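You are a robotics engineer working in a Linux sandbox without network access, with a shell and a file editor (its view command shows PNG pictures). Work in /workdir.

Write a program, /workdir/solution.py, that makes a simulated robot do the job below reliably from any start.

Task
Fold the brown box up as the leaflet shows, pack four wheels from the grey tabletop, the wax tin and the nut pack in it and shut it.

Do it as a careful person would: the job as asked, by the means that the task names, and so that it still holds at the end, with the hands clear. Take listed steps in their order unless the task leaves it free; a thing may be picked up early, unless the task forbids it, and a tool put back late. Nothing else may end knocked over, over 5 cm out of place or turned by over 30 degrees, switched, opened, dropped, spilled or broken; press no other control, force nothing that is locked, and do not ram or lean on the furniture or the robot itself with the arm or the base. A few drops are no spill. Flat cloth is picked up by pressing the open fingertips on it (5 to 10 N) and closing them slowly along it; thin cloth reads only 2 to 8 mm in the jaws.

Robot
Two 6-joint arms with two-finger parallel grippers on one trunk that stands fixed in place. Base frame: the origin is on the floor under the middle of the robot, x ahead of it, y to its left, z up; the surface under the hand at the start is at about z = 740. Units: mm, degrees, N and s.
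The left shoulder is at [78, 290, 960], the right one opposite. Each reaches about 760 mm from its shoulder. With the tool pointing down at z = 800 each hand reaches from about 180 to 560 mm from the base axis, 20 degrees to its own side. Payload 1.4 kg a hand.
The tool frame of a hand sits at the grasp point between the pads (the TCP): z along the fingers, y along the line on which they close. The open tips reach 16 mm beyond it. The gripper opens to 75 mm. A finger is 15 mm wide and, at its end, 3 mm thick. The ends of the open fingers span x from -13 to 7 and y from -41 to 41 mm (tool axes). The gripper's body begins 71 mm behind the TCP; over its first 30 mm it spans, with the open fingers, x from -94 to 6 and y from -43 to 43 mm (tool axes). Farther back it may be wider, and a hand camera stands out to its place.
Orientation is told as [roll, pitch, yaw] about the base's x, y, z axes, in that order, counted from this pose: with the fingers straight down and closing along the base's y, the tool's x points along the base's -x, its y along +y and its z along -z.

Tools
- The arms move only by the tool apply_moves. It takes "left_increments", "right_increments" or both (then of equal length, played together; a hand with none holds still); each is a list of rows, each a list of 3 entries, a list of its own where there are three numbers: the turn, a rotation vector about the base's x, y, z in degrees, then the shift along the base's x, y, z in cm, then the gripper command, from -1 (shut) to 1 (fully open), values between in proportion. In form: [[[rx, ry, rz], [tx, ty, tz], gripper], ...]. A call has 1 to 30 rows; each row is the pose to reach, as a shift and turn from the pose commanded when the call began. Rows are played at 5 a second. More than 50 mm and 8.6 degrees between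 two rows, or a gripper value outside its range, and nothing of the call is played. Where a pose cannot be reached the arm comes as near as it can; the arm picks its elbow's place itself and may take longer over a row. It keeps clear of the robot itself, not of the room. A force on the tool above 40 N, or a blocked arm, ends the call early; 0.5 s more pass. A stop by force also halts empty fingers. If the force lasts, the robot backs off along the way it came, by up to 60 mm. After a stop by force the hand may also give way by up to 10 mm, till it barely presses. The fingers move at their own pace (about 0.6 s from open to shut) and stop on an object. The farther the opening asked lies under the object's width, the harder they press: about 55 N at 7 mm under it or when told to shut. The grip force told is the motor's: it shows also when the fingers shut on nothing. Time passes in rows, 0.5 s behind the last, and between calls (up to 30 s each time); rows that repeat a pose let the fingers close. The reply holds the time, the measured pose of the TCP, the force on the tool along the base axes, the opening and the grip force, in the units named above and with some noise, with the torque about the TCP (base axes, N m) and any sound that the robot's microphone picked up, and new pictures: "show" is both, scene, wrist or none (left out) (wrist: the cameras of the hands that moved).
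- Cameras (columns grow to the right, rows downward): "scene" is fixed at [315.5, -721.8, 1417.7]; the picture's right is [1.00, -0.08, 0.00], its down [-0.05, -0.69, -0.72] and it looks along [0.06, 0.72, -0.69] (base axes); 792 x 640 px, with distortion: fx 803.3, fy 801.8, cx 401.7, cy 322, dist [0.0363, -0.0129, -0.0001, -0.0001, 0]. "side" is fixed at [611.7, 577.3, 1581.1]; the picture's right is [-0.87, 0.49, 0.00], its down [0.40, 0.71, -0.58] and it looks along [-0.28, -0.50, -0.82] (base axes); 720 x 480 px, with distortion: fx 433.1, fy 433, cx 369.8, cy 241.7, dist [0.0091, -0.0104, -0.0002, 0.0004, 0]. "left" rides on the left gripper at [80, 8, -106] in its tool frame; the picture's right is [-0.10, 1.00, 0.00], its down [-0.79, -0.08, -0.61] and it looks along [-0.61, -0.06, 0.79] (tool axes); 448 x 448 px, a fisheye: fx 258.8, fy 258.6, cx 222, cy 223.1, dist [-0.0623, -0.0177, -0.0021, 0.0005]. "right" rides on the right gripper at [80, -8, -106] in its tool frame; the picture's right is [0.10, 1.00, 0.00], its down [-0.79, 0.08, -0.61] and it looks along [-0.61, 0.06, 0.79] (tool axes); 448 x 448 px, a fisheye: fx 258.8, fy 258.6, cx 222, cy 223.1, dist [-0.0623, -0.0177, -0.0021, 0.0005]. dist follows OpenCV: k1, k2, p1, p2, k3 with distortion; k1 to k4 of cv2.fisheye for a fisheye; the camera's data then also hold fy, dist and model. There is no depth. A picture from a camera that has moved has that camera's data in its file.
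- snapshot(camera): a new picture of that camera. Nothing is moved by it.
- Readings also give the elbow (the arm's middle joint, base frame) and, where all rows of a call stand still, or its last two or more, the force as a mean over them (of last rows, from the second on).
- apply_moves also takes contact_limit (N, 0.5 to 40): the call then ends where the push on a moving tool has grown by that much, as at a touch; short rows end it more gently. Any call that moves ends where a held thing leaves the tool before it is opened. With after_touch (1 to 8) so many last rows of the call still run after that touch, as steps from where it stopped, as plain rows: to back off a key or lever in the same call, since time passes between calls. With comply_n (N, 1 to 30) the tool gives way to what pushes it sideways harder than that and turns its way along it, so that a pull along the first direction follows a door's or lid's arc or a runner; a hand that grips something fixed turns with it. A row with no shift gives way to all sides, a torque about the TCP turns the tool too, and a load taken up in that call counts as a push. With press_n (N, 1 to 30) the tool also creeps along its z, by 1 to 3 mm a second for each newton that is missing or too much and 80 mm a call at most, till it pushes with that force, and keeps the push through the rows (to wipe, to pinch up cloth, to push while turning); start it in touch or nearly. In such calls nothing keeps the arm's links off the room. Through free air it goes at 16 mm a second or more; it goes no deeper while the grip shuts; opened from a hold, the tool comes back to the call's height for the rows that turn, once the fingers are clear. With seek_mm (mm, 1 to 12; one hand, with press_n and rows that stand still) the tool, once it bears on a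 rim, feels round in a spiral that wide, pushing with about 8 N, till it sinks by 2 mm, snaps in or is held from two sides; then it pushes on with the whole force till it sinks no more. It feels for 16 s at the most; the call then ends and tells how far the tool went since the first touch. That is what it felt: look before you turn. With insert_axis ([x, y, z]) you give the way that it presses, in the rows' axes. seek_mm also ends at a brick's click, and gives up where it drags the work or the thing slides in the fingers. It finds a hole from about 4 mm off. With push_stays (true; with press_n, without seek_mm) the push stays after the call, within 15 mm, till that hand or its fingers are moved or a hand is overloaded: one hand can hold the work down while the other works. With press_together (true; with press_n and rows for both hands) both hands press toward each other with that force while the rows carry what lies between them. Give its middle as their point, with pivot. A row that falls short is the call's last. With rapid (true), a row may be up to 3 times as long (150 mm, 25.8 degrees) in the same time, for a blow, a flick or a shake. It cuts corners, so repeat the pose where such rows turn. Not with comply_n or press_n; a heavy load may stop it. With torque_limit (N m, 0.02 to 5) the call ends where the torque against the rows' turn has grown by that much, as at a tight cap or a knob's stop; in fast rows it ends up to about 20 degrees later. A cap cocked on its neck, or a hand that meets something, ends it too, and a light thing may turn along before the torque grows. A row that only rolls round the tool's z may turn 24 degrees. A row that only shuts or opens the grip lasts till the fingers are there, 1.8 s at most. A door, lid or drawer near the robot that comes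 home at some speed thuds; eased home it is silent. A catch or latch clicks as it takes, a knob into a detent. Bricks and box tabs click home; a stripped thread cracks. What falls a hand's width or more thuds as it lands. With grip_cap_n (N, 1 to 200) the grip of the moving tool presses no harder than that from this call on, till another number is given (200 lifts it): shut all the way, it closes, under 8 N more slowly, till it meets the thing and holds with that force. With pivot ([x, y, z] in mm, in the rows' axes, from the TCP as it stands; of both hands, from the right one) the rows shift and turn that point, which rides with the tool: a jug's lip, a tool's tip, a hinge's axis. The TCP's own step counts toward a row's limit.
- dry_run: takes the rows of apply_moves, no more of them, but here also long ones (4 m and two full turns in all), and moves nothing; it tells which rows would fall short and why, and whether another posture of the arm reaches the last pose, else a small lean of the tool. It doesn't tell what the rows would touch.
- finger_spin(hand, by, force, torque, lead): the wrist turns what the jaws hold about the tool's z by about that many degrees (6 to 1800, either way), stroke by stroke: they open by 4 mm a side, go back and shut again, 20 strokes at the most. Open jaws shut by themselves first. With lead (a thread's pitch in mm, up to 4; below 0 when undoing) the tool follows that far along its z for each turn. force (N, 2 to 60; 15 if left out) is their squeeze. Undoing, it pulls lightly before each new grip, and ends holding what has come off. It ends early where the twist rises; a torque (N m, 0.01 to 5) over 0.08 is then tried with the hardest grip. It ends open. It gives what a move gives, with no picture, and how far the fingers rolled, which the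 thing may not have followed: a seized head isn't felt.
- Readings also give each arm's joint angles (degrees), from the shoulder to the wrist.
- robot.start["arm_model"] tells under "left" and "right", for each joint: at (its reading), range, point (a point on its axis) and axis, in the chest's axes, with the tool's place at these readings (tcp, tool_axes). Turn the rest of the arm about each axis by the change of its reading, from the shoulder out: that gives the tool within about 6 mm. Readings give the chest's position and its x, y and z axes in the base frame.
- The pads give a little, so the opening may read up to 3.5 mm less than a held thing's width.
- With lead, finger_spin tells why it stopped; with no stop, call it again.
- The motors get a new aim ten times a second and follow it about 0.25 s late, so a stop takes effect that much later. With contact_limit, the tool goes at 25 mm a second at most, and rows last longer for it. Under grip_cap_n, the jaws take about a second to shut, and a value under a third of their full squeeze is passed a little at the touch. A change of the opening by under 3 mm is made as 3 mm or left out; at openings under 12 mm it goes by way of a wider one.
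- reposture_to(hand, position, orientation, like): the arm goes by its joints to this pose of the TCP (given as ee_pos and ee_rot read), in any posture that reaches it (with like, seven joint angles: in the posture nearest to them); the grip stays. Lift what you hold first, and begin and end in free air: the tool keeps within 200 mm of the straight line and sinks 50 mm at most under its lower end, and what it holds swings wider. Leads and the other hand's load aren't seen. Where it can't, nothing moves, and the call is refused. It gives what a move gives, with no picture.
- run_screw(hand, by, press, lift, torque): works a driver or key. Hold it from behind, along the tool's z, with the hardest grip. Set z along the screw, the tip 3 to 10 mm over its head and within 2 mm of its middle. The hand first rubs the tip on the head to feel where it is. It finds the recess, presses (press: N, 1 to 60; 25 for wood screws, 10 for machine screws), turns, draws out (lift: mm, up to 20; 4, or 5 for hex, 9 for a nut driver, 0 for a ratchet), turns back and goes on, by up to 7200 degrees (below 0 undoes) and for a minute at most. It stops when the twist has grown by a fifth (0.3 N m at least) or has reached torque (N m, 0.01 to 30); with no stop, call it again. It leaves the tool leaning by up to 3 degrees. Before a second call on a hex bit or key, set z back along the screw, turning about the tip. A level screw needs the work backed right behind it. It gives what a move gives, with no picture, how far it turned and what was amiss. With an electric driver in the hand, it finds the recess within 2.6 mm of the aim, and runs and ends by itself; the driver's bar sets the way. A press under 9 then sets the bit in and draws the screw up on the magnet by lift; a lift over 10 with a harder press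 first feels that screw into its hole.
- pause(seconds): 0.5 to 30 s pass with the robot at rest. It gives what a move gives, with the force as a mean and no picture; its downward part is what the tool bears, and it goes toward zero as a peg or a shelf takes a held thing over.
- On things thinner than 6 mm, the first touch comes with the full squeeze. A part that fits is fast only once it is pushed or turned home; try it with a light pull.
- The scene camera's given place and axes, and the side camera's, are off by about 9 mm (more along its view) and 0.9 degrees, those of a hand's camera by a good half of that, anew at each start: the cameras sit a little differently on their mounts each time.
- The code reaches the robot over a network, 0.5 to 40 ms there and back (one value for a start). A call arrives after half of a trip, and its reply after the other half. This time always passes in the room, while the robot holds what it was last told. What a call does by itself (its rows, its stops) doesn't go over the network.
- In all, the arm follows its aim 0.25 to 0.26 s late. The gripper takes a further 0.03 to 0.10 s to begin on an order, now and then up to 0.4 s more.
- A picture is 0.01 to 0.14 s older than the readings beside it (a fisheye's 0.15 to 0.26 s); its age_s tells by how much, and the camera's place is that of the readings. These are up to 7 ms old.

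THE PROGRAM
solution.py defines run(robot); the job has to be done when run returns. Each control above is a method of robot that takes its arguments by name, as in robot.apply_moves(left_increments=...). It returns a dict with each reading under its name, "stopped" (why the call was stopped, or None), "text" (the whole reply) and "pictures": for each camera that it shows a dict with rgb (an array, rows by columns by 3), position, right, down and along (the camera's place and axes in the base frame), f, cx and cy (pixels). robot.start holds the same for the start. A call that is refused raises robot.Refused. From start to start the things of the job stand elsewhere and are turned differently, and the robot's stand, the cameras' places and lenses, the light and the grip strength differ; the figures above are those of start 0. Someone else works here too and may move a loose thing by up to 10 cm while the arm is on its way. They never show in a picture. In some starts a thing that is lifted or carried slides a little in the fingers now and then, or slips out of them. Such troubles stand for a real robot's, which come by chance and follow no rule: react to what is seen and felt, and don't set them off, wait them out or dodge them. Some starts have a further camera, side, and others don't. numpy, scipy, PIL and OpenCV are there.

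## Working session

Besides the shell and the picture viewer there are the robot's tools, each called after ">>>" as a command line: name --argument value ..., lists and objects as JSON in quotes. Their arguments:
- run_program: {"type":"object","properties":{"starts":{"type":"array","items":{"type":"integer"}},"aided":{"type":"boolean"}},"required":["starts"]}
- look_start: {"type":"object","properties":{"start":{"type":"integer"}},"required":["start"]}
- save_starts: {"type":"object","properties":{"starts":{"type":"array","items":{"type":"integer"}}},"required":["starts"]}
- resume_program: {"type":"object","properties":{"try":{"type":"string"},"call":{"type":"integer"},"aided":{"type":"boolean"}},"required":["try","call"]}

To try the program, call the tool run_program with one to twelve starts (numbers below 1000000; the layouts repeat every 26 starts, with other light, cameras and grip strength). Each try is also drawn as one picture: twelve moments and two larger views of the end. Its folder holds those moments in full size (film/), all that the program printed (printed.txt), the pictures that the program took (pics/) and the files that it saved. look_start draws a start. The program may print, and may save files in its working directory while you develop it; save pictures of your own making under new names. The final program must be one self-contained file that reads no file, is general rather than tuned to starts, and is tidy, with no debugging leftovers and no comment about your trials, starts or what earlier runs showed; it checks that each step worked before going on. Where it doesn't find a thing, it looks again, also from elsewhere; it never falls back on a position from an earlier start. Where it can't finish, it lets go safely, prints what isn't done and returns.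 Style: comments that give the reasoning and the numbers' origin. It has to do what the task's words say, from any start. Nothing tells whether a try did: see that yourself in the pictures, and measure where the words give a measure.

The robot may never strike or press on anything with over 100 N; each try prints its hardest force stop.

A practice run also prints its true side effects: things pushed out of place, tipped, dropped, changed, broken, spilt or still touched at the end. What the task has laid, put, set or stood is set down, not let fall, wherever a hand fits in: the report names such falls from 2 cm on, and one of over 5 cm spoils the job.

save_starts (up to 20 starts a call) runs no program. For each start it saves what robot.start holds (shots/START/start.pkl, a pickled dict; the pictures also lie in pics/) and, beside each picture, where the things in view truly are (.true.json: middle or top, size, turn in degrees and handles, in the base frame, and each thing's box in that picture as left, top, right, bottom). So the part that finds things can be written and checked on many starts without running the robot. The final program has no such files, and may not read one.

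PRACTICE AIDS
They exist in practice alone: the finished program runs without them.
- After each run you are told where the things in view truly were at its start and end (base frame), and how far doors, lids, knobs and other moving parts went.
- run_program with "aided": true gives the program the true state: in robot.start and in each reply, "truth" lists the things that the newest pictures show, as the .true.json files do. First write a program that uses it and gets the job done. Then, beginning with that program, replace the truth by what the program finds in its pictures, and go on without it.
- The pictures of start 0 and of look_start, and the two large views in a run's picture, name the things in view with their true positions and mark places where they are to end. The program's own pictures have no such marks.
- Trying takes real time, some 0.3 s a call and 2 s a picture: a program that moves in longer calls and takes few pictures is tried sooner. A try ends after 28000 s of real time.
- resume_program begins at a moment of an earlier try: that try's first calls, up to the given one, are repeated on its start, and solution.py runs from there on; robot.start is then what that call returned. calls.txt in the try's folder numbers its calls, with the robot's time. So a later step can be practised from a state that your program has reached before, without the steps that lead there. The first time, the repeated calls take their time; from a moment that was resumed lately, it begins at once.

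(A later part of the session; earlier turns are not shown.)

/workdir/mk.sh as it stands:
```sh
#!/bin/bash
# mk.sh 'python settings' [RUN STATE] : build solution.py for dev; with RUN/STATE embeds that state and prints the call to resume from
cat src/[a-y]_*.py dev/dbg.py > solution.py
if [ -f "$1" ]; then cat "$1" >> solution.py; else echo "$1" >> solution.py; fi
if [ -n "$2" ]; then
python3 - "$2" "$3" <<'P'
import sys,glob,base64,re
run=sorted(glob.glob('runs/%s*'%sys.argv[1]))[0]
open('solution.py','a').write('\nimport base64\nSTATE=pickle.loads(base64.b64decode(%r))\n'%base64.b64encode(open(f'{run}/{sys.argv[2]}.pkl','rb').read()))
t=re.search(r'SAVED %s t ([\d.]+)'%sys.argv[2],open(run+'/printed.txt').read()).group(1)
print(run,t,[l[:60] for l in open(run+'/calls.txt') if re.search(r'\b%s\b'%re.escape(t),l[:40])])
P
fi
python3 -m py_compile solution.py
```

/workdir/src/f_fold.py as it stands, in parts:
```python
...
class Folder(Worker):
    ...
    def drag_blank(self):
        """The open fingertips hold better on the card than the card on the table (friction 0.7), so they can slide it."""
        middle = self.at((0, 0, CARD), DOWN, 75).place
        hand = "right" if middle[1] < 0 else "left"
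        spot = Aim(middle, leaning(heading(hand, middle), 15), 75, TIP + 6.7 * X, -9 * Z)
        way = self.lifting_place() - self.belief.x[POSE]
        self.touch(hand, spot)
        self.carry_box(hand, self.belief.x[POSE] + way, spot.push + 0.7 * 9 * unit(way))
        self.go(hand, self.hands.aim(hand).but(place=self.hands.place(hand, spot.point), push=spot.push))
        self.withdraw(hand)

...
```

```bash
cd /workdir && sed -i 's/middle = self.at((0, 0, CARD), DOWN, 75).place/middle = self.at((55, 0, CARD), DOWN, 75).place        # about the centre of its weight/' src/f_fold.py && ./mk.sh 'Dev.trace=1' && python3 dev/fake.py '[4,5,22]' 2 2>&1 | cut -c1-130 | grep -v "'table'" | grep -v '^   [wn]'
```

```text
start 4 [436.0, -60.0, 14.0]
 t=159 calls=72
start 5 [439.0, 23.0, -8.0]
    survey:981 ['left', 'right'] {'joint': 3}
    pick:1073 ['left'] {'easel': -18}
    pick:1083 ['left'] {'easel': -25}
    pick:1084 ['left'] {'easel': -35}
    pick:1087 ['left'] {'easel': -35}
    pick:1088 ['left'] {'easel': -31}
 t=130 calls=59
start 22 [453.0, -149.0, -13.0]
    pick:1084 ['left'] {'easel': -2}
    pick:1087 ['left'] {'easel': -2}
 t=168 calls=81
```

>>> run_program --starts '[4,23,12,22,5,7]' --aided true

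```text
start 4: the program ran to its end; ended at 1195 s after 553 calls; force stops 2, the hardest at 40 N; side effects: none; picture: runs/053_start4/film.png
truly, at the start (base frame, mm): brown box middle [436.0, -60.0, 741.0], turned -76.0 degrees; wheel middle [264.0, 158.0, 754.0], turned -111.0 degrees; brown box inside top [437.0, -60.0, 743.0], turned -76.0 degrees; wheel middle [383.0, 159.0, 754.0], turned -51.0 degrees; wheel middle [486.0, 315.0, 754.0], turned -31.0 degrees; wheel middle [308.0, 252.0, 754.0], turned -68.0 degrees; wax tin middle [424.0, -329.0, 753.0], turned 126.0 degrees; nut pack middle [291.0, -322.0, 751.0], turned -81.0 degrees; brown box wall top middle [305.0, -92.0, 741.0], turned to 0.0 degrees (shut 90.0, open 0.0); brown box front wall middle [332.0, -85.0, 741.0], turned to -0.0 degrees (shut 90.0, open 0.0); brown box inner wall middle [279.0, -98.0, 741.0], turned to 0.0 degrees (shut 90.0, open 0.0); brown box right front ear middle [364.0, -218.0, 741.0], turned to 0.0 degrees (shut 90.0, open 0.0); brown box left front ear middle [299.0, 47.0, 741.0], turned to 0.0 degrees (shut 90.0, open 0.0); brown box right side middle [468.0, -192.0, 741.0], turned to 0.0 degrees (shut 90.0, open 0.0); brown box left side middle [403.0, 72.0, 741.0], turned to 0.0 degrees (shut 90.0, open 0.0); brown box back wall middle [539.0, -35.0, 741.0], turned to -0.0 degrees (shut 90.0, open 0.0)
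truly, at the end (base frame, mm): brown box middle [430.0, -21.0, 741.0], turned 156.0 degrees; brown box right side middle [328.0, 25.0, 766.0], turned to 89.5 degrees (shut 90.0, open 0.0); brown box right lid wing middle [331.0, 20.0, 771.0], turned to 91.1 degrees (shut 90.0, open 0.0); brown box wall top middle [462.0, 51.0, 791.0], turned to 84.3 degrees (shut 90.0, open 0.0); brown box front wall middle [464.0, 54.0, 766.0], turned to 89.4 degrees (shut 90.0, open 0.0); brown box lid flap middle [459.0, 43.0, 769.0], turned to 86.8 degrees (shut 90.0, open 0.0); brown box inner wall middle [461.0, 47.0, 767.0], turned to 94.8 degrees (shut 90.0, open 0.0); brown box lid middle [427.0, -27.0, 790.0], turned to 92.9 degrees (shut 90.0, open 0.0); brown box back wall middle [396.0, -96.0, 766.0], turned to 87.4 degrees (shut 90.0, open 0.0); brown box left lid wing middle [526.0, -69.0, 771.0], turned to 90.0 degrees (shut 90.0, open 0.0); brown box left side middle [532.0, -67.0, 766.0], turned to 89.6 degrees (shut 90.0, open 0.0); leaflet middle [677.0, 365.0, 873.0], turned -79.0 degrees
truly, parts that move: brown box wall top turns from 90 (shut) to 0 (open) degrees: 0 at the start, 0 to 89.1 on the way, 84.3 at the end; brown box front wall turns from 90 (shut) to 0 (open) degrees: -0 at the start, -0 to 91.2 on the way, 89.4 at the end; brown box inner wall turns from 90 (shut) to 0 (open) degrees: 0 at the start, 0 to 110.9 on the way, 94.8 at the end; brown box right front ear turns from 90 (shut) to 0 (open) degrees: 0 at the start, -10.1 to 147.6 on the way, 89.6 at the end; brown box left front ear turns from 90 (shut) to 0 (open) degrees: 0 at the start, -6.8 to 150.8 on the way, 89.6 at the end; brown box right side turns from 90 (shut) to 0 (open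) degrees: 0 at the start, 0 to 140.8 on the way, 89.5 at the end; brown box left side turns from 90 (shut) to 0 (open) degrees: 0 at the start, 0 to 139.1 on the way, 89.6 at the end; brown box back wall turns from 90 (shut) to 0 (open) degrees: -0 at the start, -1.6 to 89.4 on the way, 87.4 at the end
tops so far: 2, the hardest at 40 N
  23 shut_lid:1559 l -83,-45,49 d -0,-1,3 F 0,1,3 w30  stops so far: 2, the hardest at 40 N
  23 shut_lid:1559 l -83,-45,52 d -3,-2,-5 F -0,0,16 w30  stops so far: 2, the hardest at 40 N
  23 shut_lid:1562 r 193,55,60 d -1,0,-1 F 1,3,-1 w0  stops so far: 2, the hardest at 40 N
  23 shut_lid:1563 r 85,55,126 d -4,1,5 F 1,4,-1 w0  stops so far: 2, the hardest at 40 N
  23 shut_lid:1564 r 64,55,124 d -3,1,1 F 6,-5,1 w0  stops so far: 2, the hardest at 40 N
  23 shut_lid:1564 r 45,55,117 d 0,-0,-2 F 4,-0,2 w0  stops so far: 2, the hardest at 40 N
  23 shut_lid:1564 r 34,55,110 d 1,-0,-3 F 6,-4,1 w0  stops so far: 2, the hardest at 40 N
  23 shut_lid:1564 r 27,55,103 d 2,-0,-2 F 6,-5,2 w0  stops so far: 2, the hardest at 40 N
  23 shut_lid:1564 r 20,55,94 d 2,-0,-2 F 7,-5,3 w0  stops so far: 2, the hardest at 40 N
  23 shut_lid:1564 r 15,55,87 d 2,-0,-2 F 5,-3,2 w0  stops so far: 2, the hardest at 40 N
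  23 shut_lid:1565 l -83,-45,53 d -4,-2,-0 F -2,-1,18 w30  stops so far: 2, the hardest at 40 N
  23 shut_lid:1566 r 10,55,73 d 3,0,1 F 6,-2,6 w0  stops so far: 2, the hardest at 40 N
  23 shut_lid:1567 r 8,55,66 d 4,-0,-14 F 1,-1,4 w0  stops so far: 2, the hardest at 40 N
  23 shut_lid:1568 l -83,-45,53 d -5,-3,-7 F 1,-5,20 w30  stops so far: 2, the hardest at 40 N
  23 shut_lid:1569 l -108,-45,65 d -1,-4,-8 F -1,3,-2 w30  stops so far: 2, the hardest at 40 N
  23 shut_lid:1570 l -131,-45,98 d -1,-0,-2 F -2,5,-1 w30  stops so far: 2, the hardest at 40 N
  23 shut_lid:1570 l -163,-227,220 d -0,1,1 F -1,4,2 w75  stops so far: 2, the hardest at 40 N
  23 shut_lid:1571 r 6,55,53 d 6,-2,-7 F 1,-1,13 w0  stops so far: 2, the hardest at 40 N
  23 shut_lid:1575 r 31,60,107 d 0,-1,-1 F -4,4,-1 w0  stops so far: 2, the hardest at 40 N
  23 shut_lid:1575 r 379,30,220 d -0,-1,-1 F -2,4,2 w75  stops so far: 2, the hardest at 40 N
  23 look_at:968 l -0,-0,0 d -0,-2,-2 F -1,-4,-1 w75 box=430,-21,741,-114,0 L=93 wR=91 T=84 sR=90 feR=90 fl=87 I=95 F=89 B=87 stops so far: 2, the hardest at 40 N
  23 observe:975 l -163,-227,220 d -2,0,-1 F -1,4,2 w75  stops so far: 2, the hardest at 40 N
  23 look_at:968 r -0,-0,0 d 1,1,-2 F 3,-1,-0 w75 box=430,-21,741,-114,0 L=93 B=87 wR=91 sR=90 T=84 fl=87 I=95 wL=90 F=89 sL=90 stops so far: 2, the hardest at 40 N
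  23 observe:975 r 379,30,220 d 1,-1,-0 F -2,4,2 w75  stops so far: 2, the hardest at 40 N
  24 OBS 425,-24,-115 -> 426,-24,-115 err [-3.8 -3.1 -1.2] 100% B=87/87 L=92/93
SAVED s18 t 1194.7
ALL DONE

start 23: the program ran to its end; ended at 709 s after 370 calls; force stops 1, the hardest at 40 N; side effects: none; picture: runs/053_start23/film.png
truly, at the start (base frame, mm): brown box middle [374.0, 26.0, 741.0], turned -122.0 degrees; wheel middle [519.0, 330.0, 754.0], turned -25.0 degrees; brown box inside top [375.0, 25.0, 743.0], turned -122.0 degrees; wheel middle [426.0, 321.0, 754.0], turned -97.0 degrees; wheel middle [491.0, 233.0, 754.0], turned -74.0 degrees; wheel middle [410.0, 240.0, 754.0], turned -90.0 degrees; wax tin middle [595.0, -299.0, 753.0], turned -30.0 degrees; nut pack middle [446.0, -372.0, 751.0], turned 153.0 degrees; brown box right back ear middle [391.0, -145.0, 741.0], turned to 0.0 degrees (shut 90.0, open 0.0); brown box right lid wing middle [484.0, -193.0, 741.0], turned to 0.0 degrees (shut 90.0, open 0.0); brown box right side middle [301.0, -89.0, 741.0], turned to 0.0 degrees (shut 90.0, open 0.0); brown box left front ear middle [356.0, 198.0, 741.0], turned to -0.0 degrees (shut 90.0, open 0.0)
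truly, at the end (base frame, mm): brown box middle [445.0, 149.0, 760.0], turned -22.0 degrees; wheel middle [363.0, 395.0, 754.0], turned -16.0 degrees; brown box inside top [446.0, 150.0, 761.0], turned -22.0 degrees; wheel middle [426.0, 321.0, 754.0], turned -98.0 degrees; wax tin middle [446.0, -464.0, 753.0], turned -55.0 degrees; nut pack middle [365.0, -405.0, 751.0], turned -111.0 degrees; brown box left side middle [336.0, 191.0, 795.0], turned to 70.0 degrees (shut 90.0, open 0.0); brown box left back ear middle [376.0, 288.0, 803.0], turned to -0.7 degrees (shut 90.0, open 0.0); brown box left front ear middle [331.0, 105.0, 795.0], turned to 83.8 degrees (shut 90.0, open 0.0); brown box inner wall middle [410.0, 48.0, 809.0], turned to 54.4 degrees (shut 90.0, open 0.0); brown box back wall middle [486.0, 247.0, 768.0], turned to -2.2 degrees (shut 90.0, open 0.0); brown box wall top middle [403.0, 36.0, 787.0], turned to 34.8 degrees (shut 90.0, open 0.0); brown box left lid wing middle [408.0, 390.0, 782.0], turned to 1.4 degrees (shut 90.0, open 0.0); brown box front wall middle [409.0, 55.0, 768.0], turned to 43.6 degrees (shut 90.0, open 0.0); brown box lid middle [523.0, 341.0, 769.0], turned to -2.1 degrees (shut 90.0, open 0.0); brown box right front ear middle [495.0, 39.0, 772.0], turned to 83.4 degrees (shut 90.0, open 0.0)
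truly, parts that move: brown box right back ear turns from 90 (shut) to 0 (open) degrees: 0 at the start, -10.4 to 45 on the way, -1.3 at the end; brown box right lid wing turns from 90 (shut) to 0 (open) degrees: 0 at the start, 0 to 1.3 on the way, 1.2 at the end; brown box right side turns from 90 (shut) to 0 (open) degrees: 0 at the start, 0 to 140.1 on the way, 82.5 at the end; brown box left front ear turns from 90 (shut) to 0 (open) degrees: -0 at the start, -4.9 to 147.1 on the way, 83.8 at the end; brown box front wall turns from 90 (shut) to 0 (open) degrees: -0 at the start, -0.3 to 90.7 on the way, 43.6 at the end; brown box wall top turns from 90 (shut) to 0 (open) degrees: -0 at the start, -0 to 110.6 on the way, 34.8 at the end; brown box inner wall turns from 90 (shut) to 0 (open) degrees: -0 at the start, -0 to 93.4 on the way, 54.4 at the end; brown box left side turns from 90 (shut) to 0 (open) degrees: 0 at the start, 0 to 137.8 on the way, 70 at the end
 d -2,0,-1 F -0,1,-1 w75  stops so far: 1, the hardest at 40 N
  13 OBS 345,195,8 -> 423,186,52 err [-22.6  36.2 -18.3] 15% F=130/48 T=85/34 I=95/55 sL=87/70 feL=89/84 feR=92/83 beR=-1/?
  13 hold_front:1280 l -78,25,56 d -1,-1,0 F 0,-0,1 w40  stops so far: 1, the hardest at 40 N
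  13 hold_front:1281 l -79,25,16 d -1,1,1 F -0,-1,3 w40  stops so far: 1, the hardest at 40 N
  13 hold_front:1282 l -79,25,16 d -1,-0,1 F 0,0,2 w0  stops so far: 1, the hardest at 40 N
trying again, since the left hand missed the front wall
  13 let_go:943 l -79,25,76 d -1,0,2 F 1,-1,-2 w20  stops so far: 1, the hardest at 40 N
  13 let_go:944 l -56,126,220 d -2,0,3 F 1,-3,1 w74  stops so far: 1, the hardest at 40 N
  13 look_at:968 l 0,0,0 d -1,0,1 F 1,-2,-1 w74 box=446,149,760,69,8 sL=70 feL=84 B=-2 I=54 F=43 T=35 sR=82 feR=83 stops so far: 1, the hardest at 40 N
  13 observe:975 l -56,126,220 d -1,0,0 F -2,4,-1 w74  stops so far: 1, the hardest at 40 N
  13 look_at:968 r 0,0,0 d 2,-1,-0 F -4,1,-1 w75 box=446,149,760,69,8 I=54 sL=70 T=35 feL=84 F=43 feR=83 sR=82 B=-2 stops so far: 1, the hardest at 40 N
  13 observe:975 r -527,-246,221 d -0,1,-0 F 2,-3,1 w75  stops so far: 1, the hardest at 40 N
  14 OBS 423,186,52 -> 453,177,70 err [ 6.9 28.3  0.8] 33% F=131/43 T=85/35 I=95/54 sL=87/70 feL=89/84 feR=91/83 beR=-1/?
  14 hold_front:1280 l -78,25,56 d 1,-0,-2 F 1,3,1 w40  stops so far: 1, the hardest at 40 N
  14 hold_front:1281 l -79,25,16 d 0,1,1 F 0,-0,3 w40  stops so far: 1, the hardest at 40 N
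  14 hold_front:1282 l -79,25,16 d 2,1,1 F 1,1,1 w0  stops so far: 1, the hardest at 40 N
trying again, since the left hand missed the front wall
  14 let_go:943 l -79,25,76 d -1,-0,-0 F 1,-0,-1 w20  stops so far: 1, the hardest at 40 N
  14 let_go:944 l -16,168,220 d -0,-0,-0 F -0,-4,1 w75  stops so far: 1, the hardest at 40 N
  14 look_at:968 l 0,0,0 d 4,1,-2 F 0,-0,1 w75 box=445,149,760,68,8 sL=70 feL=84 B=-2 I=54 F=44 T=35 sR=82 feR=83 stops so far: 1, the hardest at 40 N
  14 observe:975 l -16,168,220 d 0,1,0 F 1,-0,-1 w75  stops so far: 1, the hardest at 40 N
  14 look_at:968 r 0,0,0 d 1,-0,-1 F -3,2,-1 w75 box=445,149,760,68,8 I=54 T=35 feR=83 F=44 sR=82 sL=70 feL=84 B=-2 stops so far: 1, the hardest at 40 N
  14 observe:975 r -579,-39,221 d 0,0,1 F 1,0,-1 w75  stops so far: 1, the hardest at 40 N
  15 OBS 453,177,70 -> 451,179,68 err [ 6.4 29.6  0.2] 32% F=131/44 T=85/35 I=95/54 sL=87/70 feL=89/84 feR=91/83 beR=-0/-1
FAILED fold the right back ear in it did not work in 4 tries

start 12: the program ran to its end; ended at 700 s after 342 calls; force stops 0; side effects: tyre box leaflet on the floor; picture: runs/053_start12/film.png
truly, at the start (base frame, mm): brown box middle [305.0, -173.0, 741.0], turned -94.0 degrees; wheel middle [253.0, 171.0, 754.0], turned -43.0 degrees; brown box inside top [307.0, -173.0, 743.0], turned -94.0 degrees; wheel middle [440.0, 60.0, 754.0], turned -57.0 degrees; wheel middle [399.0, 193.0, 754.0], turned -60.0 degrees; wheel middle [306.0, 40.0, 754.0], turned -100.0 degrees; wax tin middle [379.0, -391.0, 753.0], turned -101.0 degrees; nut pack middle [486.0, -402.0, 751.0], turned -73.0 degrees; brown box right side middle [295.0, -309.0, 741.0], turned to 0.0 degrees (shut 90.0, open 0.0); brown box left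 side middle [315.0, -38.0, 741.0], turned to 0.0 degrees (shut 90.0, open 0.0); brown box right back ear middle [400.0, -317.0, 741.0], turned to 0.0 degrees (shut 90.0, open 0.0); brown box left front ear middle [208.0, -30.0, 741.0], turned to -0.0 degrees (shut 90.0, open 0.0); brown box back wall middle [411.0, -181.0, 741.0], turned to -0.0 degrees (shut 90.0, open 0.0); brown box right front ear middle [188.0, -301.0, 741.0], turned to -0.0 degrees (shut 90.0, open 0.0); brown box left back ear middle [420.0, -46.0, 741.0], turned to 0.0 degrees (shut 90.0, open 0.0); brown box front wall middle [199.0, -165.0, 741.0], turned to -0.0 degrees (shut 90.0, open 0.0)
truly, at the end (base frame, mm): brown box middle [415.0, 87.0, 756.0], turned -59.0 degrees; wheel middle [315.0, 255.0, 754.0], turned -51.0 degrees; brown box inside top [416.0, 87.0, 757.0], turned -59.0 degrees; wheel middle [417.0, 235.0, 754.0], turned -50.0 degrees; wheel middle [333.0, 350.0, 754.0], turned -12.0 degrees; wheel middle [283.0, 379.0, 754.0], turned 63.0 degrees; wax tin middle [379.0, -391.0, 753.0], turned -101.0 degrees; nut pack middle [436.0, -470.0, 751.0], turned -115.0 degrees; brown box left side middle [356.0, 182.0, 793.0], turned to 81.8 degrees (shut 90.0, open 0.0); brown box left front ear middle [302.0, 115.0, 792.0], turned to 84.4 degrees (shut 90.0, open 0.0); brown box left back ear middle [447.0, 236.0, 795.0], turned to 1.4 degrees (shut 90.0, open 0.0); brown box inner wall middle [319.0, 22.0, 805.0], turned to 52.6 degrees (shut 90.0, open 0.0); brown box wall top middle [309.0, 19.0, 781.0], turned to 38.2 degrees (shut 90.0, open 0.0); brown box front wall middle [327.0, 32.0, 766.0], turned to 30.6 degrees (shut 90.0, open 0.0); brown box back wall middle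 [505.0, 142.0, 758.0], turned to -1.4 degrees (shut 90.0, open 0.0); brown box left lid wing middle [529.0, 303.0, 772.0], turned to 1.3 degrees (shut 90.0, open 0.0)
truly, parts that move: brown box right side turns from 90 (shut) to 0 (open) degrees: 0 at the start, 0 to 141.5 on the way, 83.5 at the end; brown box left side turns from 90 (shut) to 0 (open) degrees: 0 at the start, 0 to 138.6 on the way, 81.8 at the end; brown box right back ear turns from 90 (shut) to 0 (open) degrees: 0 at the start, -13.8 to 47.7 on the way, -2.5 at the end; brown box left front ear turns from 90 (shut) to 0 (open) degrees: -0 at the start, -6 to 150.8 on the way, 84.4 at the end; brown box back wall turns from 90 (shut) to 0 (open) degrees: -0 at the start, -3.8 to 4.4 on the way, -1.4 at the end; brown box right front ear turns from 90 (shut) to 0 (open) degrees: -0 at the start, -11.6 to 146.8 on the way, 84.5 at the end; brown box left back ear turns from 90 (shut) to 0 (open) degrees: 0 at the start, -6.2 to 1.5 on the way, 1.4 at the end; brown box front wall turns from 90 (shut) to 0 (open) degrees: -0 at the start, -0 to 91.5 on the way, 30.6 at the end
OBS 414,146,22 -> 493,70,66 err [-4.1  1.7  0.1] 96% T=85/71 I=95/108 beR=1/?
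  12 hold_front:1280 l -79,25,56 d -0,5,-7 F -1,-11,-1 w40 
  12 hold_front:1281 l -78,25,16 d -0,1,-2 F -0,-4,1 w40 
  12 hold_front:1282 l -78,25,16 d -0,2,-2 F 1,-2,0 w8 
  12 hold_front:1282 l -79,27,14 d -1,0,0 F -1,-6,1 w8 
  12 carry_box:1255 l -209,156,14 d 1,-3,2 F -1,-2,0 w8 
  12 fold_ear:1399 l -79,26,84 d 1,2,-2 F 3,-3,-3 w35 
  12 fold_ear:1399 l -55,305,221 d -1,1,1 F 1,-1,-1 w75 
  12 look_at:968 l 0,0,0 d -1,1,-1 F -2,2,-0 w75 box=394,72,756,33,7 I=65 T=48 F=52 feR=85 feL=86 sR=84 sL=83
  12 observe:975 l -55,305,221 d -1,-1,-0 F 3,-1,1 w75 
  12 look_at:968 r 0,0,0 d 0,3,1 F 1,-0,0 w75 box=394,72,756,33,7 T=48 sL=83 feR=85 I=65 F=52 feL=86 sR=84
  12 observe:975 r -55,-295,220 d -2,-1,-1 F -0,1,-1 w75 
  13 OBS 345,-85,0 -> 368,55,34 err [-26.  -16.7   0.9] 59% F=87/52 T=85/48 I=95/65 feL=90/86 feR=90/85
  13 press:1202 l 10,50,15 d -1,0,0 F 0,-0,2 w0 
  13 press:1202 l 10,50,-1 d -1,-0,11 F 1,4,9 w0 
  13 press:1202 l 10,50,2 d -0,1,7 F 3,-1,12 w0 
trying again, since the right hand does not reach [566. -14. 830.]
  13 let_go:943 l 22,69,58 d -3,-2,2 F -1,-0,-4 w20 
  13 let_go:944 l 27,180,220 d 0,0,1 F 0,-1,-2 w75 
  13 look_at:968 l 0,0,0 d 1,-0,2 F 0,-1,1 w75 box=393,74,756,33,6 feL=85 I=65 sL=83 T=48 F=52 feR=85 B=-2
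  13 observe:975 l 27,180,220 d 1,0,0 F 0,-2,-1 w75 
  13 look_at:968 r 0,0,0 d -1,3,-1 F -1,-1,0 w75 box=393,74,756,33,6 I=65 T=48 F=52 feR=85 feL=85 sL=83 sR=84
  13 observe:975 r -308,-318,220 d 0,-0,1 F 1,1,-0 w75 
  14 OBS 368,55,34 -> 386,65,35 err [-7.2 -8.6  1.6] 37% F=87/52 T=85/48 I=95/65 feL=90/85 feR=90/85 beR=0/?
  14 hold_front:1280 l -79,25,56 d -2,0,-1 F -1,-0,1 w40 
  14 hold_front:1281 l -78,25,16 d -5,2,2 F -1,0,2 w40 
  14 hold_front:1282 l -78,25,16 d -5,3,-2 F -1,1,1 w2 
trying again, since the left hand missed the front wall
  14 let_go:943 l -78,25,76 d -3,-0,-1 F 0,-1,-1 w22 
  14 let_go:944 l 9,182,220 d 0,0,1 F -1,-1,0 w75 
  14 look_at:968 l 0,0,0 d 1,4,-3 F -0,2,1 w75 box=415,87,756,31,7 feL=84 I=53 sL=82 T=38 F=31 feR=84
  14 observe:975 l 9,182,220 d -0,0,0 F 0,-0,-0 w75 
  14 look_at:968 r 0,0,0 d -1,2,-3 F -3,-1,-1 w75 box=415,87,756,31,7 I=53 T=38 F=31 feR=84 feL=84 sL=82 sR=84
  14 observe:975 r -332,-312,220 d -1,1,1 F 4,-3,2 w75 
  15 OBS 386,65,35 -> 412,83,33 err [-2.6 -4.5  2. ] 49% F=87/31 T=85/38 I=95/53 sL=86/82 feL=90/84 feR=91/84 beR=-0/?
FAILED fold the right back ear in it did not work in 4 tries

start 22: the program ran to its end; ended at 1082 s after 503 calls; force stops 1, the hardest at 40 N; side effects: none; picture: runs/053_start22/film.png
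truly, at the start (base frame, mm): brown box middle [453.0, -149.0, 741.0], turned -103.0 degrees; wheel middle [530.0, 73.0, 754.0], turned -78.0 degrees; brown box inside top [455.0, -150.0, 743.0], turned -103.0 degrees; wheel middle [442.0, 207.0, 754.0], turned -79.0 degrees; wheel middle [530.0, 217.0, 754.0], turned -47.0 degrees; wheel middle [358.0, 82.0, 754.0], turned -89.0 degrees; wax tin middle [348.0, -372.0, 753.0], turned -42.0 degrees; nut pack middle [426.0, -410.0, 751.0], turned 62.0 degrees; brown box inner wall middle [296.0, -113.0, 741.0], turned to -0.0 degrees (shut 90.0, open 0.0); brown box wall top middle [322.0, -119.0, 741.0], turned to -0.0 degrees (shut 90.0, open 0.0); brown box front wall middle [349.0, -125.0, 741.0], turned to -0.0 degrees (shut 90.0, open 0.0); brown box right front ear middle [318.0, -258.0, 741.0], turned to -0.0 degrees (shut 90.0, open 0.0); brown box right side middle [422.0, -282.0, 741.0], turned to 0.0 degrees (shut 90.0, open 0.0); brown box left front ear middle [379.0, 7.0, 741.0], turned to -0.0 degrees (shut 90.0, open 0.0); brown box left side middle [484.0, -17.0, 741.0], turned to 0.0 degrees (shut 90.0, open 0.0); brown box back wall middle [557.0, -173.0, 741.0], turned to -0.0 degrees (shut 90.0, open 0.0)
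truly, at the end (base frame, mm): brown box middle [397.0, -15.0, 741.0], turned -165.0 degrees; wheel middle [344.0, 238.0, 754.0], turned -62.0 degrees; brown box inside top [397.0, -16.0, 743.0], turned -165.0 degrees; wheel middle [444.0, 257.0, 754.0], turned -76.0 degrees; wheel middle [404.0, 337.0, 754.0], turned -22.0 degrees; wheel middle [303.0, 338.0, 754.0], turned -1.0 degrees; wax tin middle [351.0, -467.0, 753.0], turned -53.0 degrees; nut pack middle [426.0, -410.0, 751.0], turned 62.0 degrees; brown box right lid wing middle [340.0, -220.0, 822.0], turned to 91.2 degrees (shut 90.0, open 0.0); brown box lid flap middle [461.0, -259.0, 862.0], turned to 72.1 degrees (shut 90.0, open 0.0); brown box wall top middle [377.0, 61.0, 791.0], turned to 78.7 degrees (shut 90.0, open 0.0); brown box front wall middle [376.0, 65.0, 766.0], turned to 89.5 degrees (shut 90.0, open 0.0); brown box inner wall middle [378.0, 58.0, 768.0], turned to 100.3 degrees (shut 90.0, open 0.0); brown box lid middle [445.0, -199.0, 804.0], turned to -1.5 degrees (shut 90.0, open 0.0); brown box right side middle [289.0, -43.0, 766.0], turned to 88.8 degrees (shut 90.0, open 0.0); brown box right back ear middle [335.0, -112.0, 767.0], turned to 88.8 degrees (shut 90.0, open 0.0)
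truly, parts that move: brown box inner wall turns from 90 (shut) to 0 (open) degrees: -0 at the start, -0 to 110.8 on the way, 100.3 at the end; brown box wall top turns from 90 (shut) to 0 (open) degrees: -0 at the start, -0 to 92.9 on the way, 78.7 at the end; brown box front wall turns from 90 (shut) to 0 (open) degrees: -0 at the start, -0 to 91.4 on the way, 89.5 at the end; brown box right front ear turns from 90 (shut) to 0 (open) degrees: -0 at the start, -10.9 to 148.6 on the way, 89.6 at the end; brown box right side turns from 90 (shut) to 0 (open) degrees: 0 at the start, 0 to 141.2 on the way, 88.8 at the end; brown box left front ear turns from 90 (shut) to 0 (open) degrees: -0 at the start, -6.4 to 128.9 on the way, 89.6 at the end; brown box left side turns from 90 (shut) to 0 (open) degrees: 0 at the start, 0 to 138.8 on the way, 88.8 at the end; brown box back wall turns from 90 (shut) to 0 (open) degrees: -0 at the start, -1.7 to 38.4 on the way, 30.9 at the end
 r 0,-0,0 d 1,-0,-1 F -0,2,2 w75 box=393,-10,741,-76,0 beR=89 sR=89 wR=91 B=32 T=79 I=100 F=90 stops so far: 1, the hardest at 40 N
  24 observe:975 r 328,-184,220 d 1,-0,1 F 1,3,0 w75  stops so far: 1, the hardest at 40 N
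  25 OBS 383,-15,-75 -> 380,-10,-76 err [-13.3  -0.4   0.3] 82% T=85/79 I=95/100 B=36/32 fl=2/72 beR=85/89
  25 hold_front:1280 l -79,-68,56 d 1,0,-1 F 0,-0,1 w40  stops so far: 1, the hardest at 40 N
  25 hold_front:1281 l -79,-68,16 d -1,-1,-1 F 0,1,2 w40  stops so far: 1, the hardest at 40 N
  25 hold_front:1282 l -79,-68,16 d -1,-1,-1 F -1,1,3 w8  stops so far: 1, the hardest at 40 N
  25 hold_front:1282 l -79,-69,15 d 0,0,-0 F -0,1,4 w8  stops so far: 1, the hardest at 40 N
  25 carry_box:1255 l -72,-66,15 d -2,-1,-0 F -3,-1,1 w8  stops so far: 1, the hardest at 40 N
  25 look_at:968 r 0,0,0 d 1,-3,-3 F 1,-2,0 w75 box=397,-14,742,-76,0 I=101 F=90 T=80 sR=89 beR=89 wR=91 B=33 sL=89 stops so far: 1, the hardest at 40 N
  25 observe:975 r 328,-187,220 d 1,-2,-2 F -2,-3,-2 w75  stops so far: 1, the hardest at 40 N
  26 OBS 385,-15,-75 -> 384,-16,-75 err [-12.8  -1.8   0.7] 70% T=85/80 I=95/101 beR=85/89
  26 bear_down:1298 l -35,-25,16 d -3,-3,-4 F 3,2,17 w8  stops so far: 1, the hardest at 40 N
  26 fold_flap:1537 r 262,-10,130 d -1,-1,0 F -1,-2,2 w50  stops so far: 1, the hardest at 40 N
  26 fold_flap:1538 r 262,-10,130 d -1,-1,0 F -1,-1,0 w0  stops so far: 1, the hardest at 40 N
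trying again, since the right hand missed the lid flap
  26 let_go:943 r 297,-49,160 d 0,-0,-1 F -2,0,-2 w20  stops so far: 1, the hardest at 40 N
  26 let_go:944 r 328,-184,220 d 1,1,1 F 2,1,-0 w75  stops so far: 1, the hardest at 40 N
  26 let_go:943 l -35,-25,76 d -0,1,-1 F -2,0,-2 w29  stops so far: 1, the hardest at 40 N
  26 let_go:944 l -252,-32,220 d -1,-0,-0 F 3,2,1 w75  stops so far: 1, the hardest at 40 N
  26 look_at:968 l 0,0,0 d -2,2,-1 F -1,-0,1 w75 box=397,-15,741,-75,0 T=79 I=100 F=90 sR=89 beR=89 sL=89 wR=91 fl=72 stops so far: 1, the hardest at 40 N
  26 observe:975 l -252,-32,220 d 0,-2,0 F 1,-0,-0 w75  stops so far: 1, the hardest at 40 N
  26 look_at:968 r 0,0,0 d 2,-2,-2 F 1,0,0 w75 box=397,-15,741,-75,0 beR=89 sR=89 T=79 wR=91 B=31 I=100 F=90 L=-2 stops so far: 1, the hardest at 40 N
  26 observe:975 r 328,-184,220 d 2,-1,1 F -1,-1,-2 w75  stops so far: 1, the hardest at 40 N
  27 OBS 384,-16,-75 -> 384,-17,-75 err [-13.   -1.6  -0.4] 79% T=85/79 I=95/100 B=36/31 fl=1/72 beR=85/89
FAILED fold the lid's flap it did not work in 4 tries

start 5: the program ran to its end; ended at 849 s after 465 calls; force stops 0; side effects: none; picture: runs/053_start5/film.png
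truly, at the start (base frame, mm): brown box middle [439.0, 23.0, 741.0], turned -98.0 degrees; wheel middle [470.0, 291.0, 754.0], turned -54.0 degrees; brown box inside top [440.0, 23.0, 743.0], turned -98.0 degrees; wheel middle [518.0, 416.0, 754.0], turned -27.0 degrees; wheel middle [345.0, 385.0, 754.0], turned -78.0 degrees; wheel middle [353.0, 274.0, 754.0], turned -63.0 degrees; wax tin middle [409.0, -253.0, 753.0], turned 144.0 degrees; nut pack middle [629.0, -227.0, 751.0], turned -140.0 degrees; brown box left front ear middle [351.0, 172.0, 741.0], turned to -0.0 degrees (shut 90.0, open 0.0); brown box left side middle [457.0, 158.0, 741.0], turned to 0.0 degrees (shut 90.0, open 0.0); brown box inner wall middle [279.0, 45.0, 741.0], turned to -0.0 degrees (shut 90.0, open 0.0); brown box wall top middle [306.0, 41.0, 741.0], turned to -0.0 degrees (shut 90.0, open 0.0); brown box front wall middle [333.0, 37.0, 741.0], turned to -0.0 degrees (shut 90.0, open 0.0); brown box right front ear middle [314.0, -97.0, 741.0], turned to -0.0 degrees (shut 90.0, open 0.0); brown box right side middle [420.0, -112.0, 741.0], turned to 0.0 degrees (shut 90.0, open 0.0); brown box left back ear middle [562.0, 143.0, 741.0], turned to 0.0 degrees (shut 90.0, open 0.0)
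truly, at the end (base frame, mm): brown box middle [427.0, -83.0, 742.0], turned -142.0 degrees; wheel middle [289.0, 332.0, 754.0], turned 28.0 degrees; brown box inside top [428.0, -85.0, 743.0], turned -142.0 degrees; wheel middle [353.0, 274.0, 754.0], turned -63.0 degrees; wheel middle [345.0, 385.0, 754.0], turned -78.0 degrees; wax tin middle [404.0, -419.0, 753.0], turned 117.0 degrees; nut pack middle [341.0, -498.0, 751.0], turned -123.0 degrees; wheel middle [470.0, 291.0, 754.0], turned -54.0 degrees; brown box inner wall middle [340.0, 28.0, 771.0], turned to 1.2 degrees (shut 90.0, open 0.0); brown box right back ear middle [401.0, -238.0, 766.0], turned to -2.2 degrees (shut 90.0, open 0.0); brown box right lid wing middle [458.0, -327.0, 742.0], turned to 1.0 degrees (shut 90.0, open 0.0); brown box wall top middle [346.0, 21.0, 746.0], turned to 67.6 degrees (shut 90.0, open 0.0); brown box left front ear middle [446.0, 34.0, 771.0], turned to 84.9 degrees (shut 90.0, open 0.0); brown box right side middle [337.0, -154.0, 766.0], turned to 82.3 degrees (shut 90.0, open 0.0); brown box front wall middle [361.0, 0.0, 742.0], turned to 0.9 degrees (shut 90.0, open 0.0); brown box right front ear middle [304.0, -68.0, 770.0], turned to 71.7 degrees (shut 90.0, open 0.0)
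truly, parts that move: brown box left front ear turns from 90 (shut) to 0 (open) degrees: -0 at the start, -5.6 to 147.7 on the way, 84.9 at the end; brown box left side turns from 90 (shut) to 0 (open) degrees: 0 at the start, 0 to 138.3 on the way, 80.1 at the end; brown box inner wall turns from 90 (shut) to 0 (open) degrees: -0 at the start, -0 to 10.4 on the way, 1.2 at the end; brown box wall top turns from 90 (shut) to 0 (open) degrees: -0 at the start, -0 to 117.1 on the way, 67.6 at the end; brown box front wall turns from 90 (shut) to 0 (open) degrees: -0 at the start, -0.1 to 13.8 on the way, 0.9 at the end; brown box right front ear turns from 90 (shut) to 0 (open) degrees: -0 at the start, -10.6 to 124.7 on the way, 71.7 at the end; brown box right side turns from 90 (shut) to 0 (open) degrees: 0 at the start, 0 to 141.1 on the way, 82.3 at the end; brown box left back ear turns from 90 (shut) to 0 (open) degrees: 0 at the start, -5.8 to 1.3 on the way, -1 at the end
 l -60,25,87 d -3,-1,-5 F -3,-0,-1 w57 
  15 roll_front:1463 l -60,25,87 d -1,-0,-3 F -0,-0,1 w57 
  15 roll_front:1463 l -53,25,81 d -10,-0,-6 F -4,1,1 w57 
  15 roll_front:1463 l -53,25,81 d -5,1,-4 F -3,-1,2 w57 
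  15 roll_front:1463 l -53,25,81 d -3,1,-3 F -2,0,1 w57 
  15 roll_front:1463 l -47,25,75 d -12,0,-10 F -3,-1,1 w57 
  15 roll_front:1463 l -47,25,75 d -5,0,-5 F -0,-1,-1 w57 
  15 roll_front:1463 l -47,25,75 d -2,1,-3 F 0,1,1 w57 
  15 roll_front:1463 l -43,25,67 d -3,-0,-2 F -5,-1,0 w54 
  15 roll_front:1463 l -41,25,59 d -2,0,-1 F -3,1,2 w49 
  15 roll_front:1463 l -40,25,50 d 0,-1,1 F -5,0,1 w46 
  15 roll_front:1463 l -41,25,42 d 1,-0,1 F -2,-0,-0 w42 
  15 roll_front:1463 l -44,25,34 d 3,1,3 F -4,1,1 w39 
  15 roll_front:1464 l -83,25,24 d 2,-5,-19 F -5,0,-0 w36 
  15 roll_front:1464 l -83,25,24 d -2,-6,-18 F -0,0,0 w36 
  15 roll_front:1464 l -83,25,24 d -5,-6,-16 F -2,1,-2 w36 
  15 roll_front:1464 l -83,25,24 d -6,-5,-15 F 1,0,-2 w36 
  15 roll_front:1464 l -83,25,15 d -3,-4,-9 F 4,0,-1 w32 
  15 roll_front:1464 l -83,25,15 d -3,-2,-6 F 4,0,-1 w32 
  15 roll_front:1464 l -83,25,15 d -3,0,-4 F -1,0,-2 w32 
  15 roll_front:1466 l -83,25,17 d 10,-2,-6 F 3,0,-1 w24 
  15 roll_front:1466 l -83,25,17 d 9,-2,-10 F 5,-1,-1 w16 
  15 roll_front:1466 l -83,25,17 d 10,-2,-8 F 4,1,-1 w0 
  15 roll_front:1468 l -83,25,17 d 10,-2,-8 F 4,1,-1 w0 
  15 roll_front:1469 l -83,25,17 d -1,-8,-17 F 2,-0,19 w0 
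  15 roll_front:1470 l -83,25,17 d -6,-1,-8 F 2,-0,-3 w0 
  15 fold_front:1477 r 27,-113,73 d 0,1,-0 F 1,0,-1 w30 
  15 fold_front:1477 r 148,-304,221 d 0,-1,-1 F 1,1,-1 w75 
  15 fold_front:1478 l -83,25,87 d 0,2,-0 F 0,1,-2 w35 
  15 fold_front:1479 l -79,-0,65 d -0,-0,0 F 1,-0,1 w0 
  15 fold_front:1479 l -78,0,49 d 0,-1,2 F 0,-1,1 w0 
  15 fold_front:1479 l -78,0,52 d -11,-2,-49 F 5,-1,9 w0 
  15 fold_front:1480 l -78,0,52 d -11,-2,-49 F 4,0,9 w0 
  15 fold_front:1481 l -78,0,102 d -1,2,-0 F 3,0,-0 w0 
  15 fold_front:1481 l -318,75,221 d -0,0,3 F 3,2,2 w74 
  15 look_at:968 l 0,0,0 d 1,2,1 F -3,-0,-1 w74 box=427,-83,742,-52,0 feR=72 feL=85 T=68 sR=82 sL=80
  15 observe:975 l -318,75,221 d -1,-0,1 F 2,-0,3 w74 
  15 look_at:968 r 0,0,0 d -2,-1,-2 F -0,-0,1 w75 box=427,-83,742,-52,0 sR=82 feR=72 beR=-2 T=68 feL=85
  15 observe:975 r 148,-304,221 d 0,-1,2 F -3,-2,-2 w75 
  16 OBS 432,-74,-51 -> 430,-74,-51 err [2.6 8.9 1.3] 100% F=8/1 T=1/68 I=68/1 sL=78/80 feL=86/85 sR=80/82 feR=90/72
FAILED fold and lock the front wall it did not work in 4 tries

start 7: the program ran to its end; ended at 1228 s after 566 calls; force stops 3, the hardest at 40 N; side effects: none; picture: runs/053_start7/film.png
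truly, at the start (base frame, mm): brown box middle [331.0, -49.0, 741.0], turned -105.0 degrees; wheel middle [423.0, 292.0, 754.0], turned -34.0 degrees; brown box inside top [332.0, -49.0, 743.0], turned -105.0 degrees; wheel middle [298.0, 186.0, 754.0], turned -107.0 degrees; wheel middle [329.0, 297.0, 754.0], turned -101.0 degrees; wheel middle [419.0, 194.0, 754.0], turned -74.0 degrees; wax tin middle [299.0, -267.0, 753.0], turned 91.0 degrees; nut pack middle [389.0, -294.0, 751.0], turned 12.0 degrees; brown box right side middle [295.0, -180.0, 741.0], turned to 0.0 degrees (shut 90.0, open 0.0); brown box back wall middle [433.0, -77.0, 741.0], turned to -0.0 degrees (shut 90.0, open 0.0); brown box front wall middle [228.0, -20.0, 741.0], turned to -0.0 degrees (shut 90.0, open 0.0); brown box wall top middle [201.0, -13.0, 741.0], turned to -0.0 degrees (shut 90.0, open 0.0); brown box right back ear middle [397.0, -208.0, 741.0], turned to 0.0 degrees (shut 90.0, open 0.0); brown box right front ear middle [191.0, -151.0, 741.0], turned to -0.0 degrees (shut 90.0, open 0.0); brown box inner wall middle [175.0, -6.0, 741.0], turned to -0.0 degrees (shut 90.0, open 0.0); brown box left side middle [367.0, 83.0, 741.0], turned to 0.0 degrees (shut 90.0, open 0.0)
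truly, at the end (base frame, mm): brown box middle [426.0, -24.0, 741.0], turned 155.0 degrees; brown box inside top [425.0, -25.0, 743.0], turned 155.0 degrees; brown box right side middle [325.0, 23.0, 766.0], turned to 89.6 degrees (shut 90.0, open 0.0); brown box right lid wing middle [327.0, 17.0, 769.0], turned to 90.8 degrees (shut 90.0, open 0.0); brown box wall top middle [459.0, 47.0, 791.0], turned to 86.5 degrees (shut 90.0, open 0.0); brown box front wall middle [461.0, 50.0, 766.0], turned to 89.4 degrees (shut 90.0, open 0.0); brown box inner wall middle [458.0, 44.0, 767.0], turned to 92.6 degrees (shut 90.0, open 0.0); brown box lid flap middle [456.0, 40.0, 765.0], turned to 85.5 degrees (shut 90.0, open 0.0); brown box lid middle [423.0, -30.0, 788.0], turned to 94.3 degrees (shut 90.0, open 0.0); brown box right back ear middle [317.0, -59.0, 766.0], turned to 89.4 degrees (shut 90.0, open 0.0); brown box back wall middle [391.0, -99.0, 766.0], turned to 87.5 degrees (shut 90.0, open 0.0); leaflet middle [646.0, 348.0, 873.0], turned -74.0 degrees; brown box left side middle [527.0, -71.0, 766.0], turned to 89.6 degrees (shut 90.0, open 0.0)
truly, parts that move: brown box right side turns from 90 (shut) to 0 (open) degrees: 0 at the start, 0 to 141.2 on the way, 89.6 at the end; brown box back wall turns from 90 (shut) to 0 (open) degrees: -0 at the start, -1.6 to 88.5 on the way, 87.5 at the end; brown box front wall turns from 90 (shut) to 0 (open) degrees: -0 at the start, -0 to 91.3 on the way, 89.4 at the end; brown box wall top turns from 90 (shut) to 0 (open) degrees: -0 at the start, -0 to 93.1 on the way, 86.5 at the end; brown box right back ear turns from 90 (shut) to 0 (open) degrees: 0 at the start, -13 to 156.1 on the way, 89.4 at the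 end; brown box right front ear turns from 90 (shut) to 0 (open) degrees: -0 at the start, -11 to 151.4 on the way, 89.6 at the end; brown box inner wall turns from 90 (shut) to 0 (open) degrees: -0 at the start, -0 to 111.3 on the way, 92.6 at the end; brown box left side turns from 90 (shut) to 0 (open) degrees: 0 at the start, 0 to 138.3 on the way, 89.6 at the end
30  stops so far: 3, the hardest at 40 N
  23 shut_lid:1559 l -83,-45,49 d 0,-1,5 F 1,-2,2 w30  stops so far: 3, the hardest at 40 N
  23 shut_lid:1559 l -83,-45,52 d -2,-2,-3 F -0,2,16 w30  stops so far: 3, the hardest at 40 N
  23 shut_lid:1562 r 193,55,59 d 1,-1,-0 F 3,3,-3 w0  stops so far: 3, the hardest at 40 N
  23 shut_lid:1563 r 85,55,126 d -3,-1,3 F 1,-1,-3 w0  stops so far: 3, the hardest at 40 N
  23 shut_lid:1564 r 64,55,124 d -3,0,2 F 3,-2,1 w0  stops so far: 3, the hardest at 40 N
  23 shut_lid:1564 r 45,55,117 d -1,0,-3 F 6,-4,1 w0  stops so far: 3, the hardest at 40 N
  23 shut_lid:1564 r 34,55,110 d 2,0,-3 F 5,-3,1 w0  stops so far: 3, the hardest at 40 N
  23 shut_lid:1564 r 27,55,103 d 2,-0,-3 F 6,-5,2 w0  stops so far: 3, the hardest at 40 N
  23 shut_lid:1564 r 20,55,94 d 3,0,-3 F 3,-3,2 w0  stops so far: 3, the hardest at 40 N
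  23 shut_lid:1564 r 15,55,87 d 3,-0,-2 F 5,-4,2 w0  stops so far: 3, the hardest at 40 N
  23 shut_lid:1565 l -83,-45,53 d -2,-2,-1 F -2,-2,16 w30  stops so far: 3, the hardest at 40 N
  23 shut_lid:1566 r 10,55,73 d 4,-0,-3 F 4,-3,4 w0  stops so far: 3, the hardest at 40 N
  23 shut_lid:1567 r 8,55,66 d 6,0,2 F 5,-0,9 w0  stops so far: 3, the hardest at 40 N
  23 shut_lid:1568 l -83,-45,53 d -4,-2,-6 F 1,-3,18 w30  stops so far: 3, the hardest at 40 N
  23 shut_lid:1569 l -108,-45,65 d 0,-3,-5 F -0,1,-0 w30  stops so far: 3, the hardest at 40 N
  23 shut_lid:1570 l -131,-45,98 d -0,-2,-1 F 0,-1,-2 w30  stops so far: 3, the hardest at 40 N
  23 shut_lid:1570 l -162,-228,220 d -1,-0,1 F 0,2,2 w74  stops so far: 3, the hardest at 40 N
  23 shut_lid:1571 r 7,55,53 d 9,-0,-4 F 3,-1,16 w0  stops so far: 3, the hardest at 40 N
  23 shut_lid:1575 r 31,60,107 d -0,-0,-2 F 0,-1,-2 w0  stops so far: 3, the hardest at 40 N
  23 shut_lid:1575 r 380,30,219 d -1,1,1 F -2,4,1 w75  stops so far: 3, the hardest at 40 N
  23 look_at:968 l -0,-0,0 d 1,-2,-0 F -2,-3,-1 w74 box=426,-24,741,-115,0 L=94 wR=91 T=86 sR=90 feR=90 fl=86 I=93 F=89 B=87 stops so far: 3, the hardest at 40 N
  23 observe:975 l -162,-228,220 d -1,-1,-1 F 1,4,1 w74  stops so far: 3, the hardest at 40 N
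  23 look_at:968 r 0,0,-0 d 3,-1,-3 F 3,-2,-1 w75 box=426,-24,741,-115,0 L=94 B=88 beR=89 wR=91 sR=90 T=86 fl=86 I=93 F=89 sL=90 stops so far: 3, the hardest at 40 N
  23 observe:975 r 380,30,219 d 1,-1,1 F -1,3,2 w75  stops so far: 3, the hardest at 40 N
  24 OBS 426,-25,-115 -> 426,-24,-115 err [ 0.3  0.4 -0.2] 99% B=87/88 L=92/94
SAVED s18 t 1228.2
ALL DONE
```

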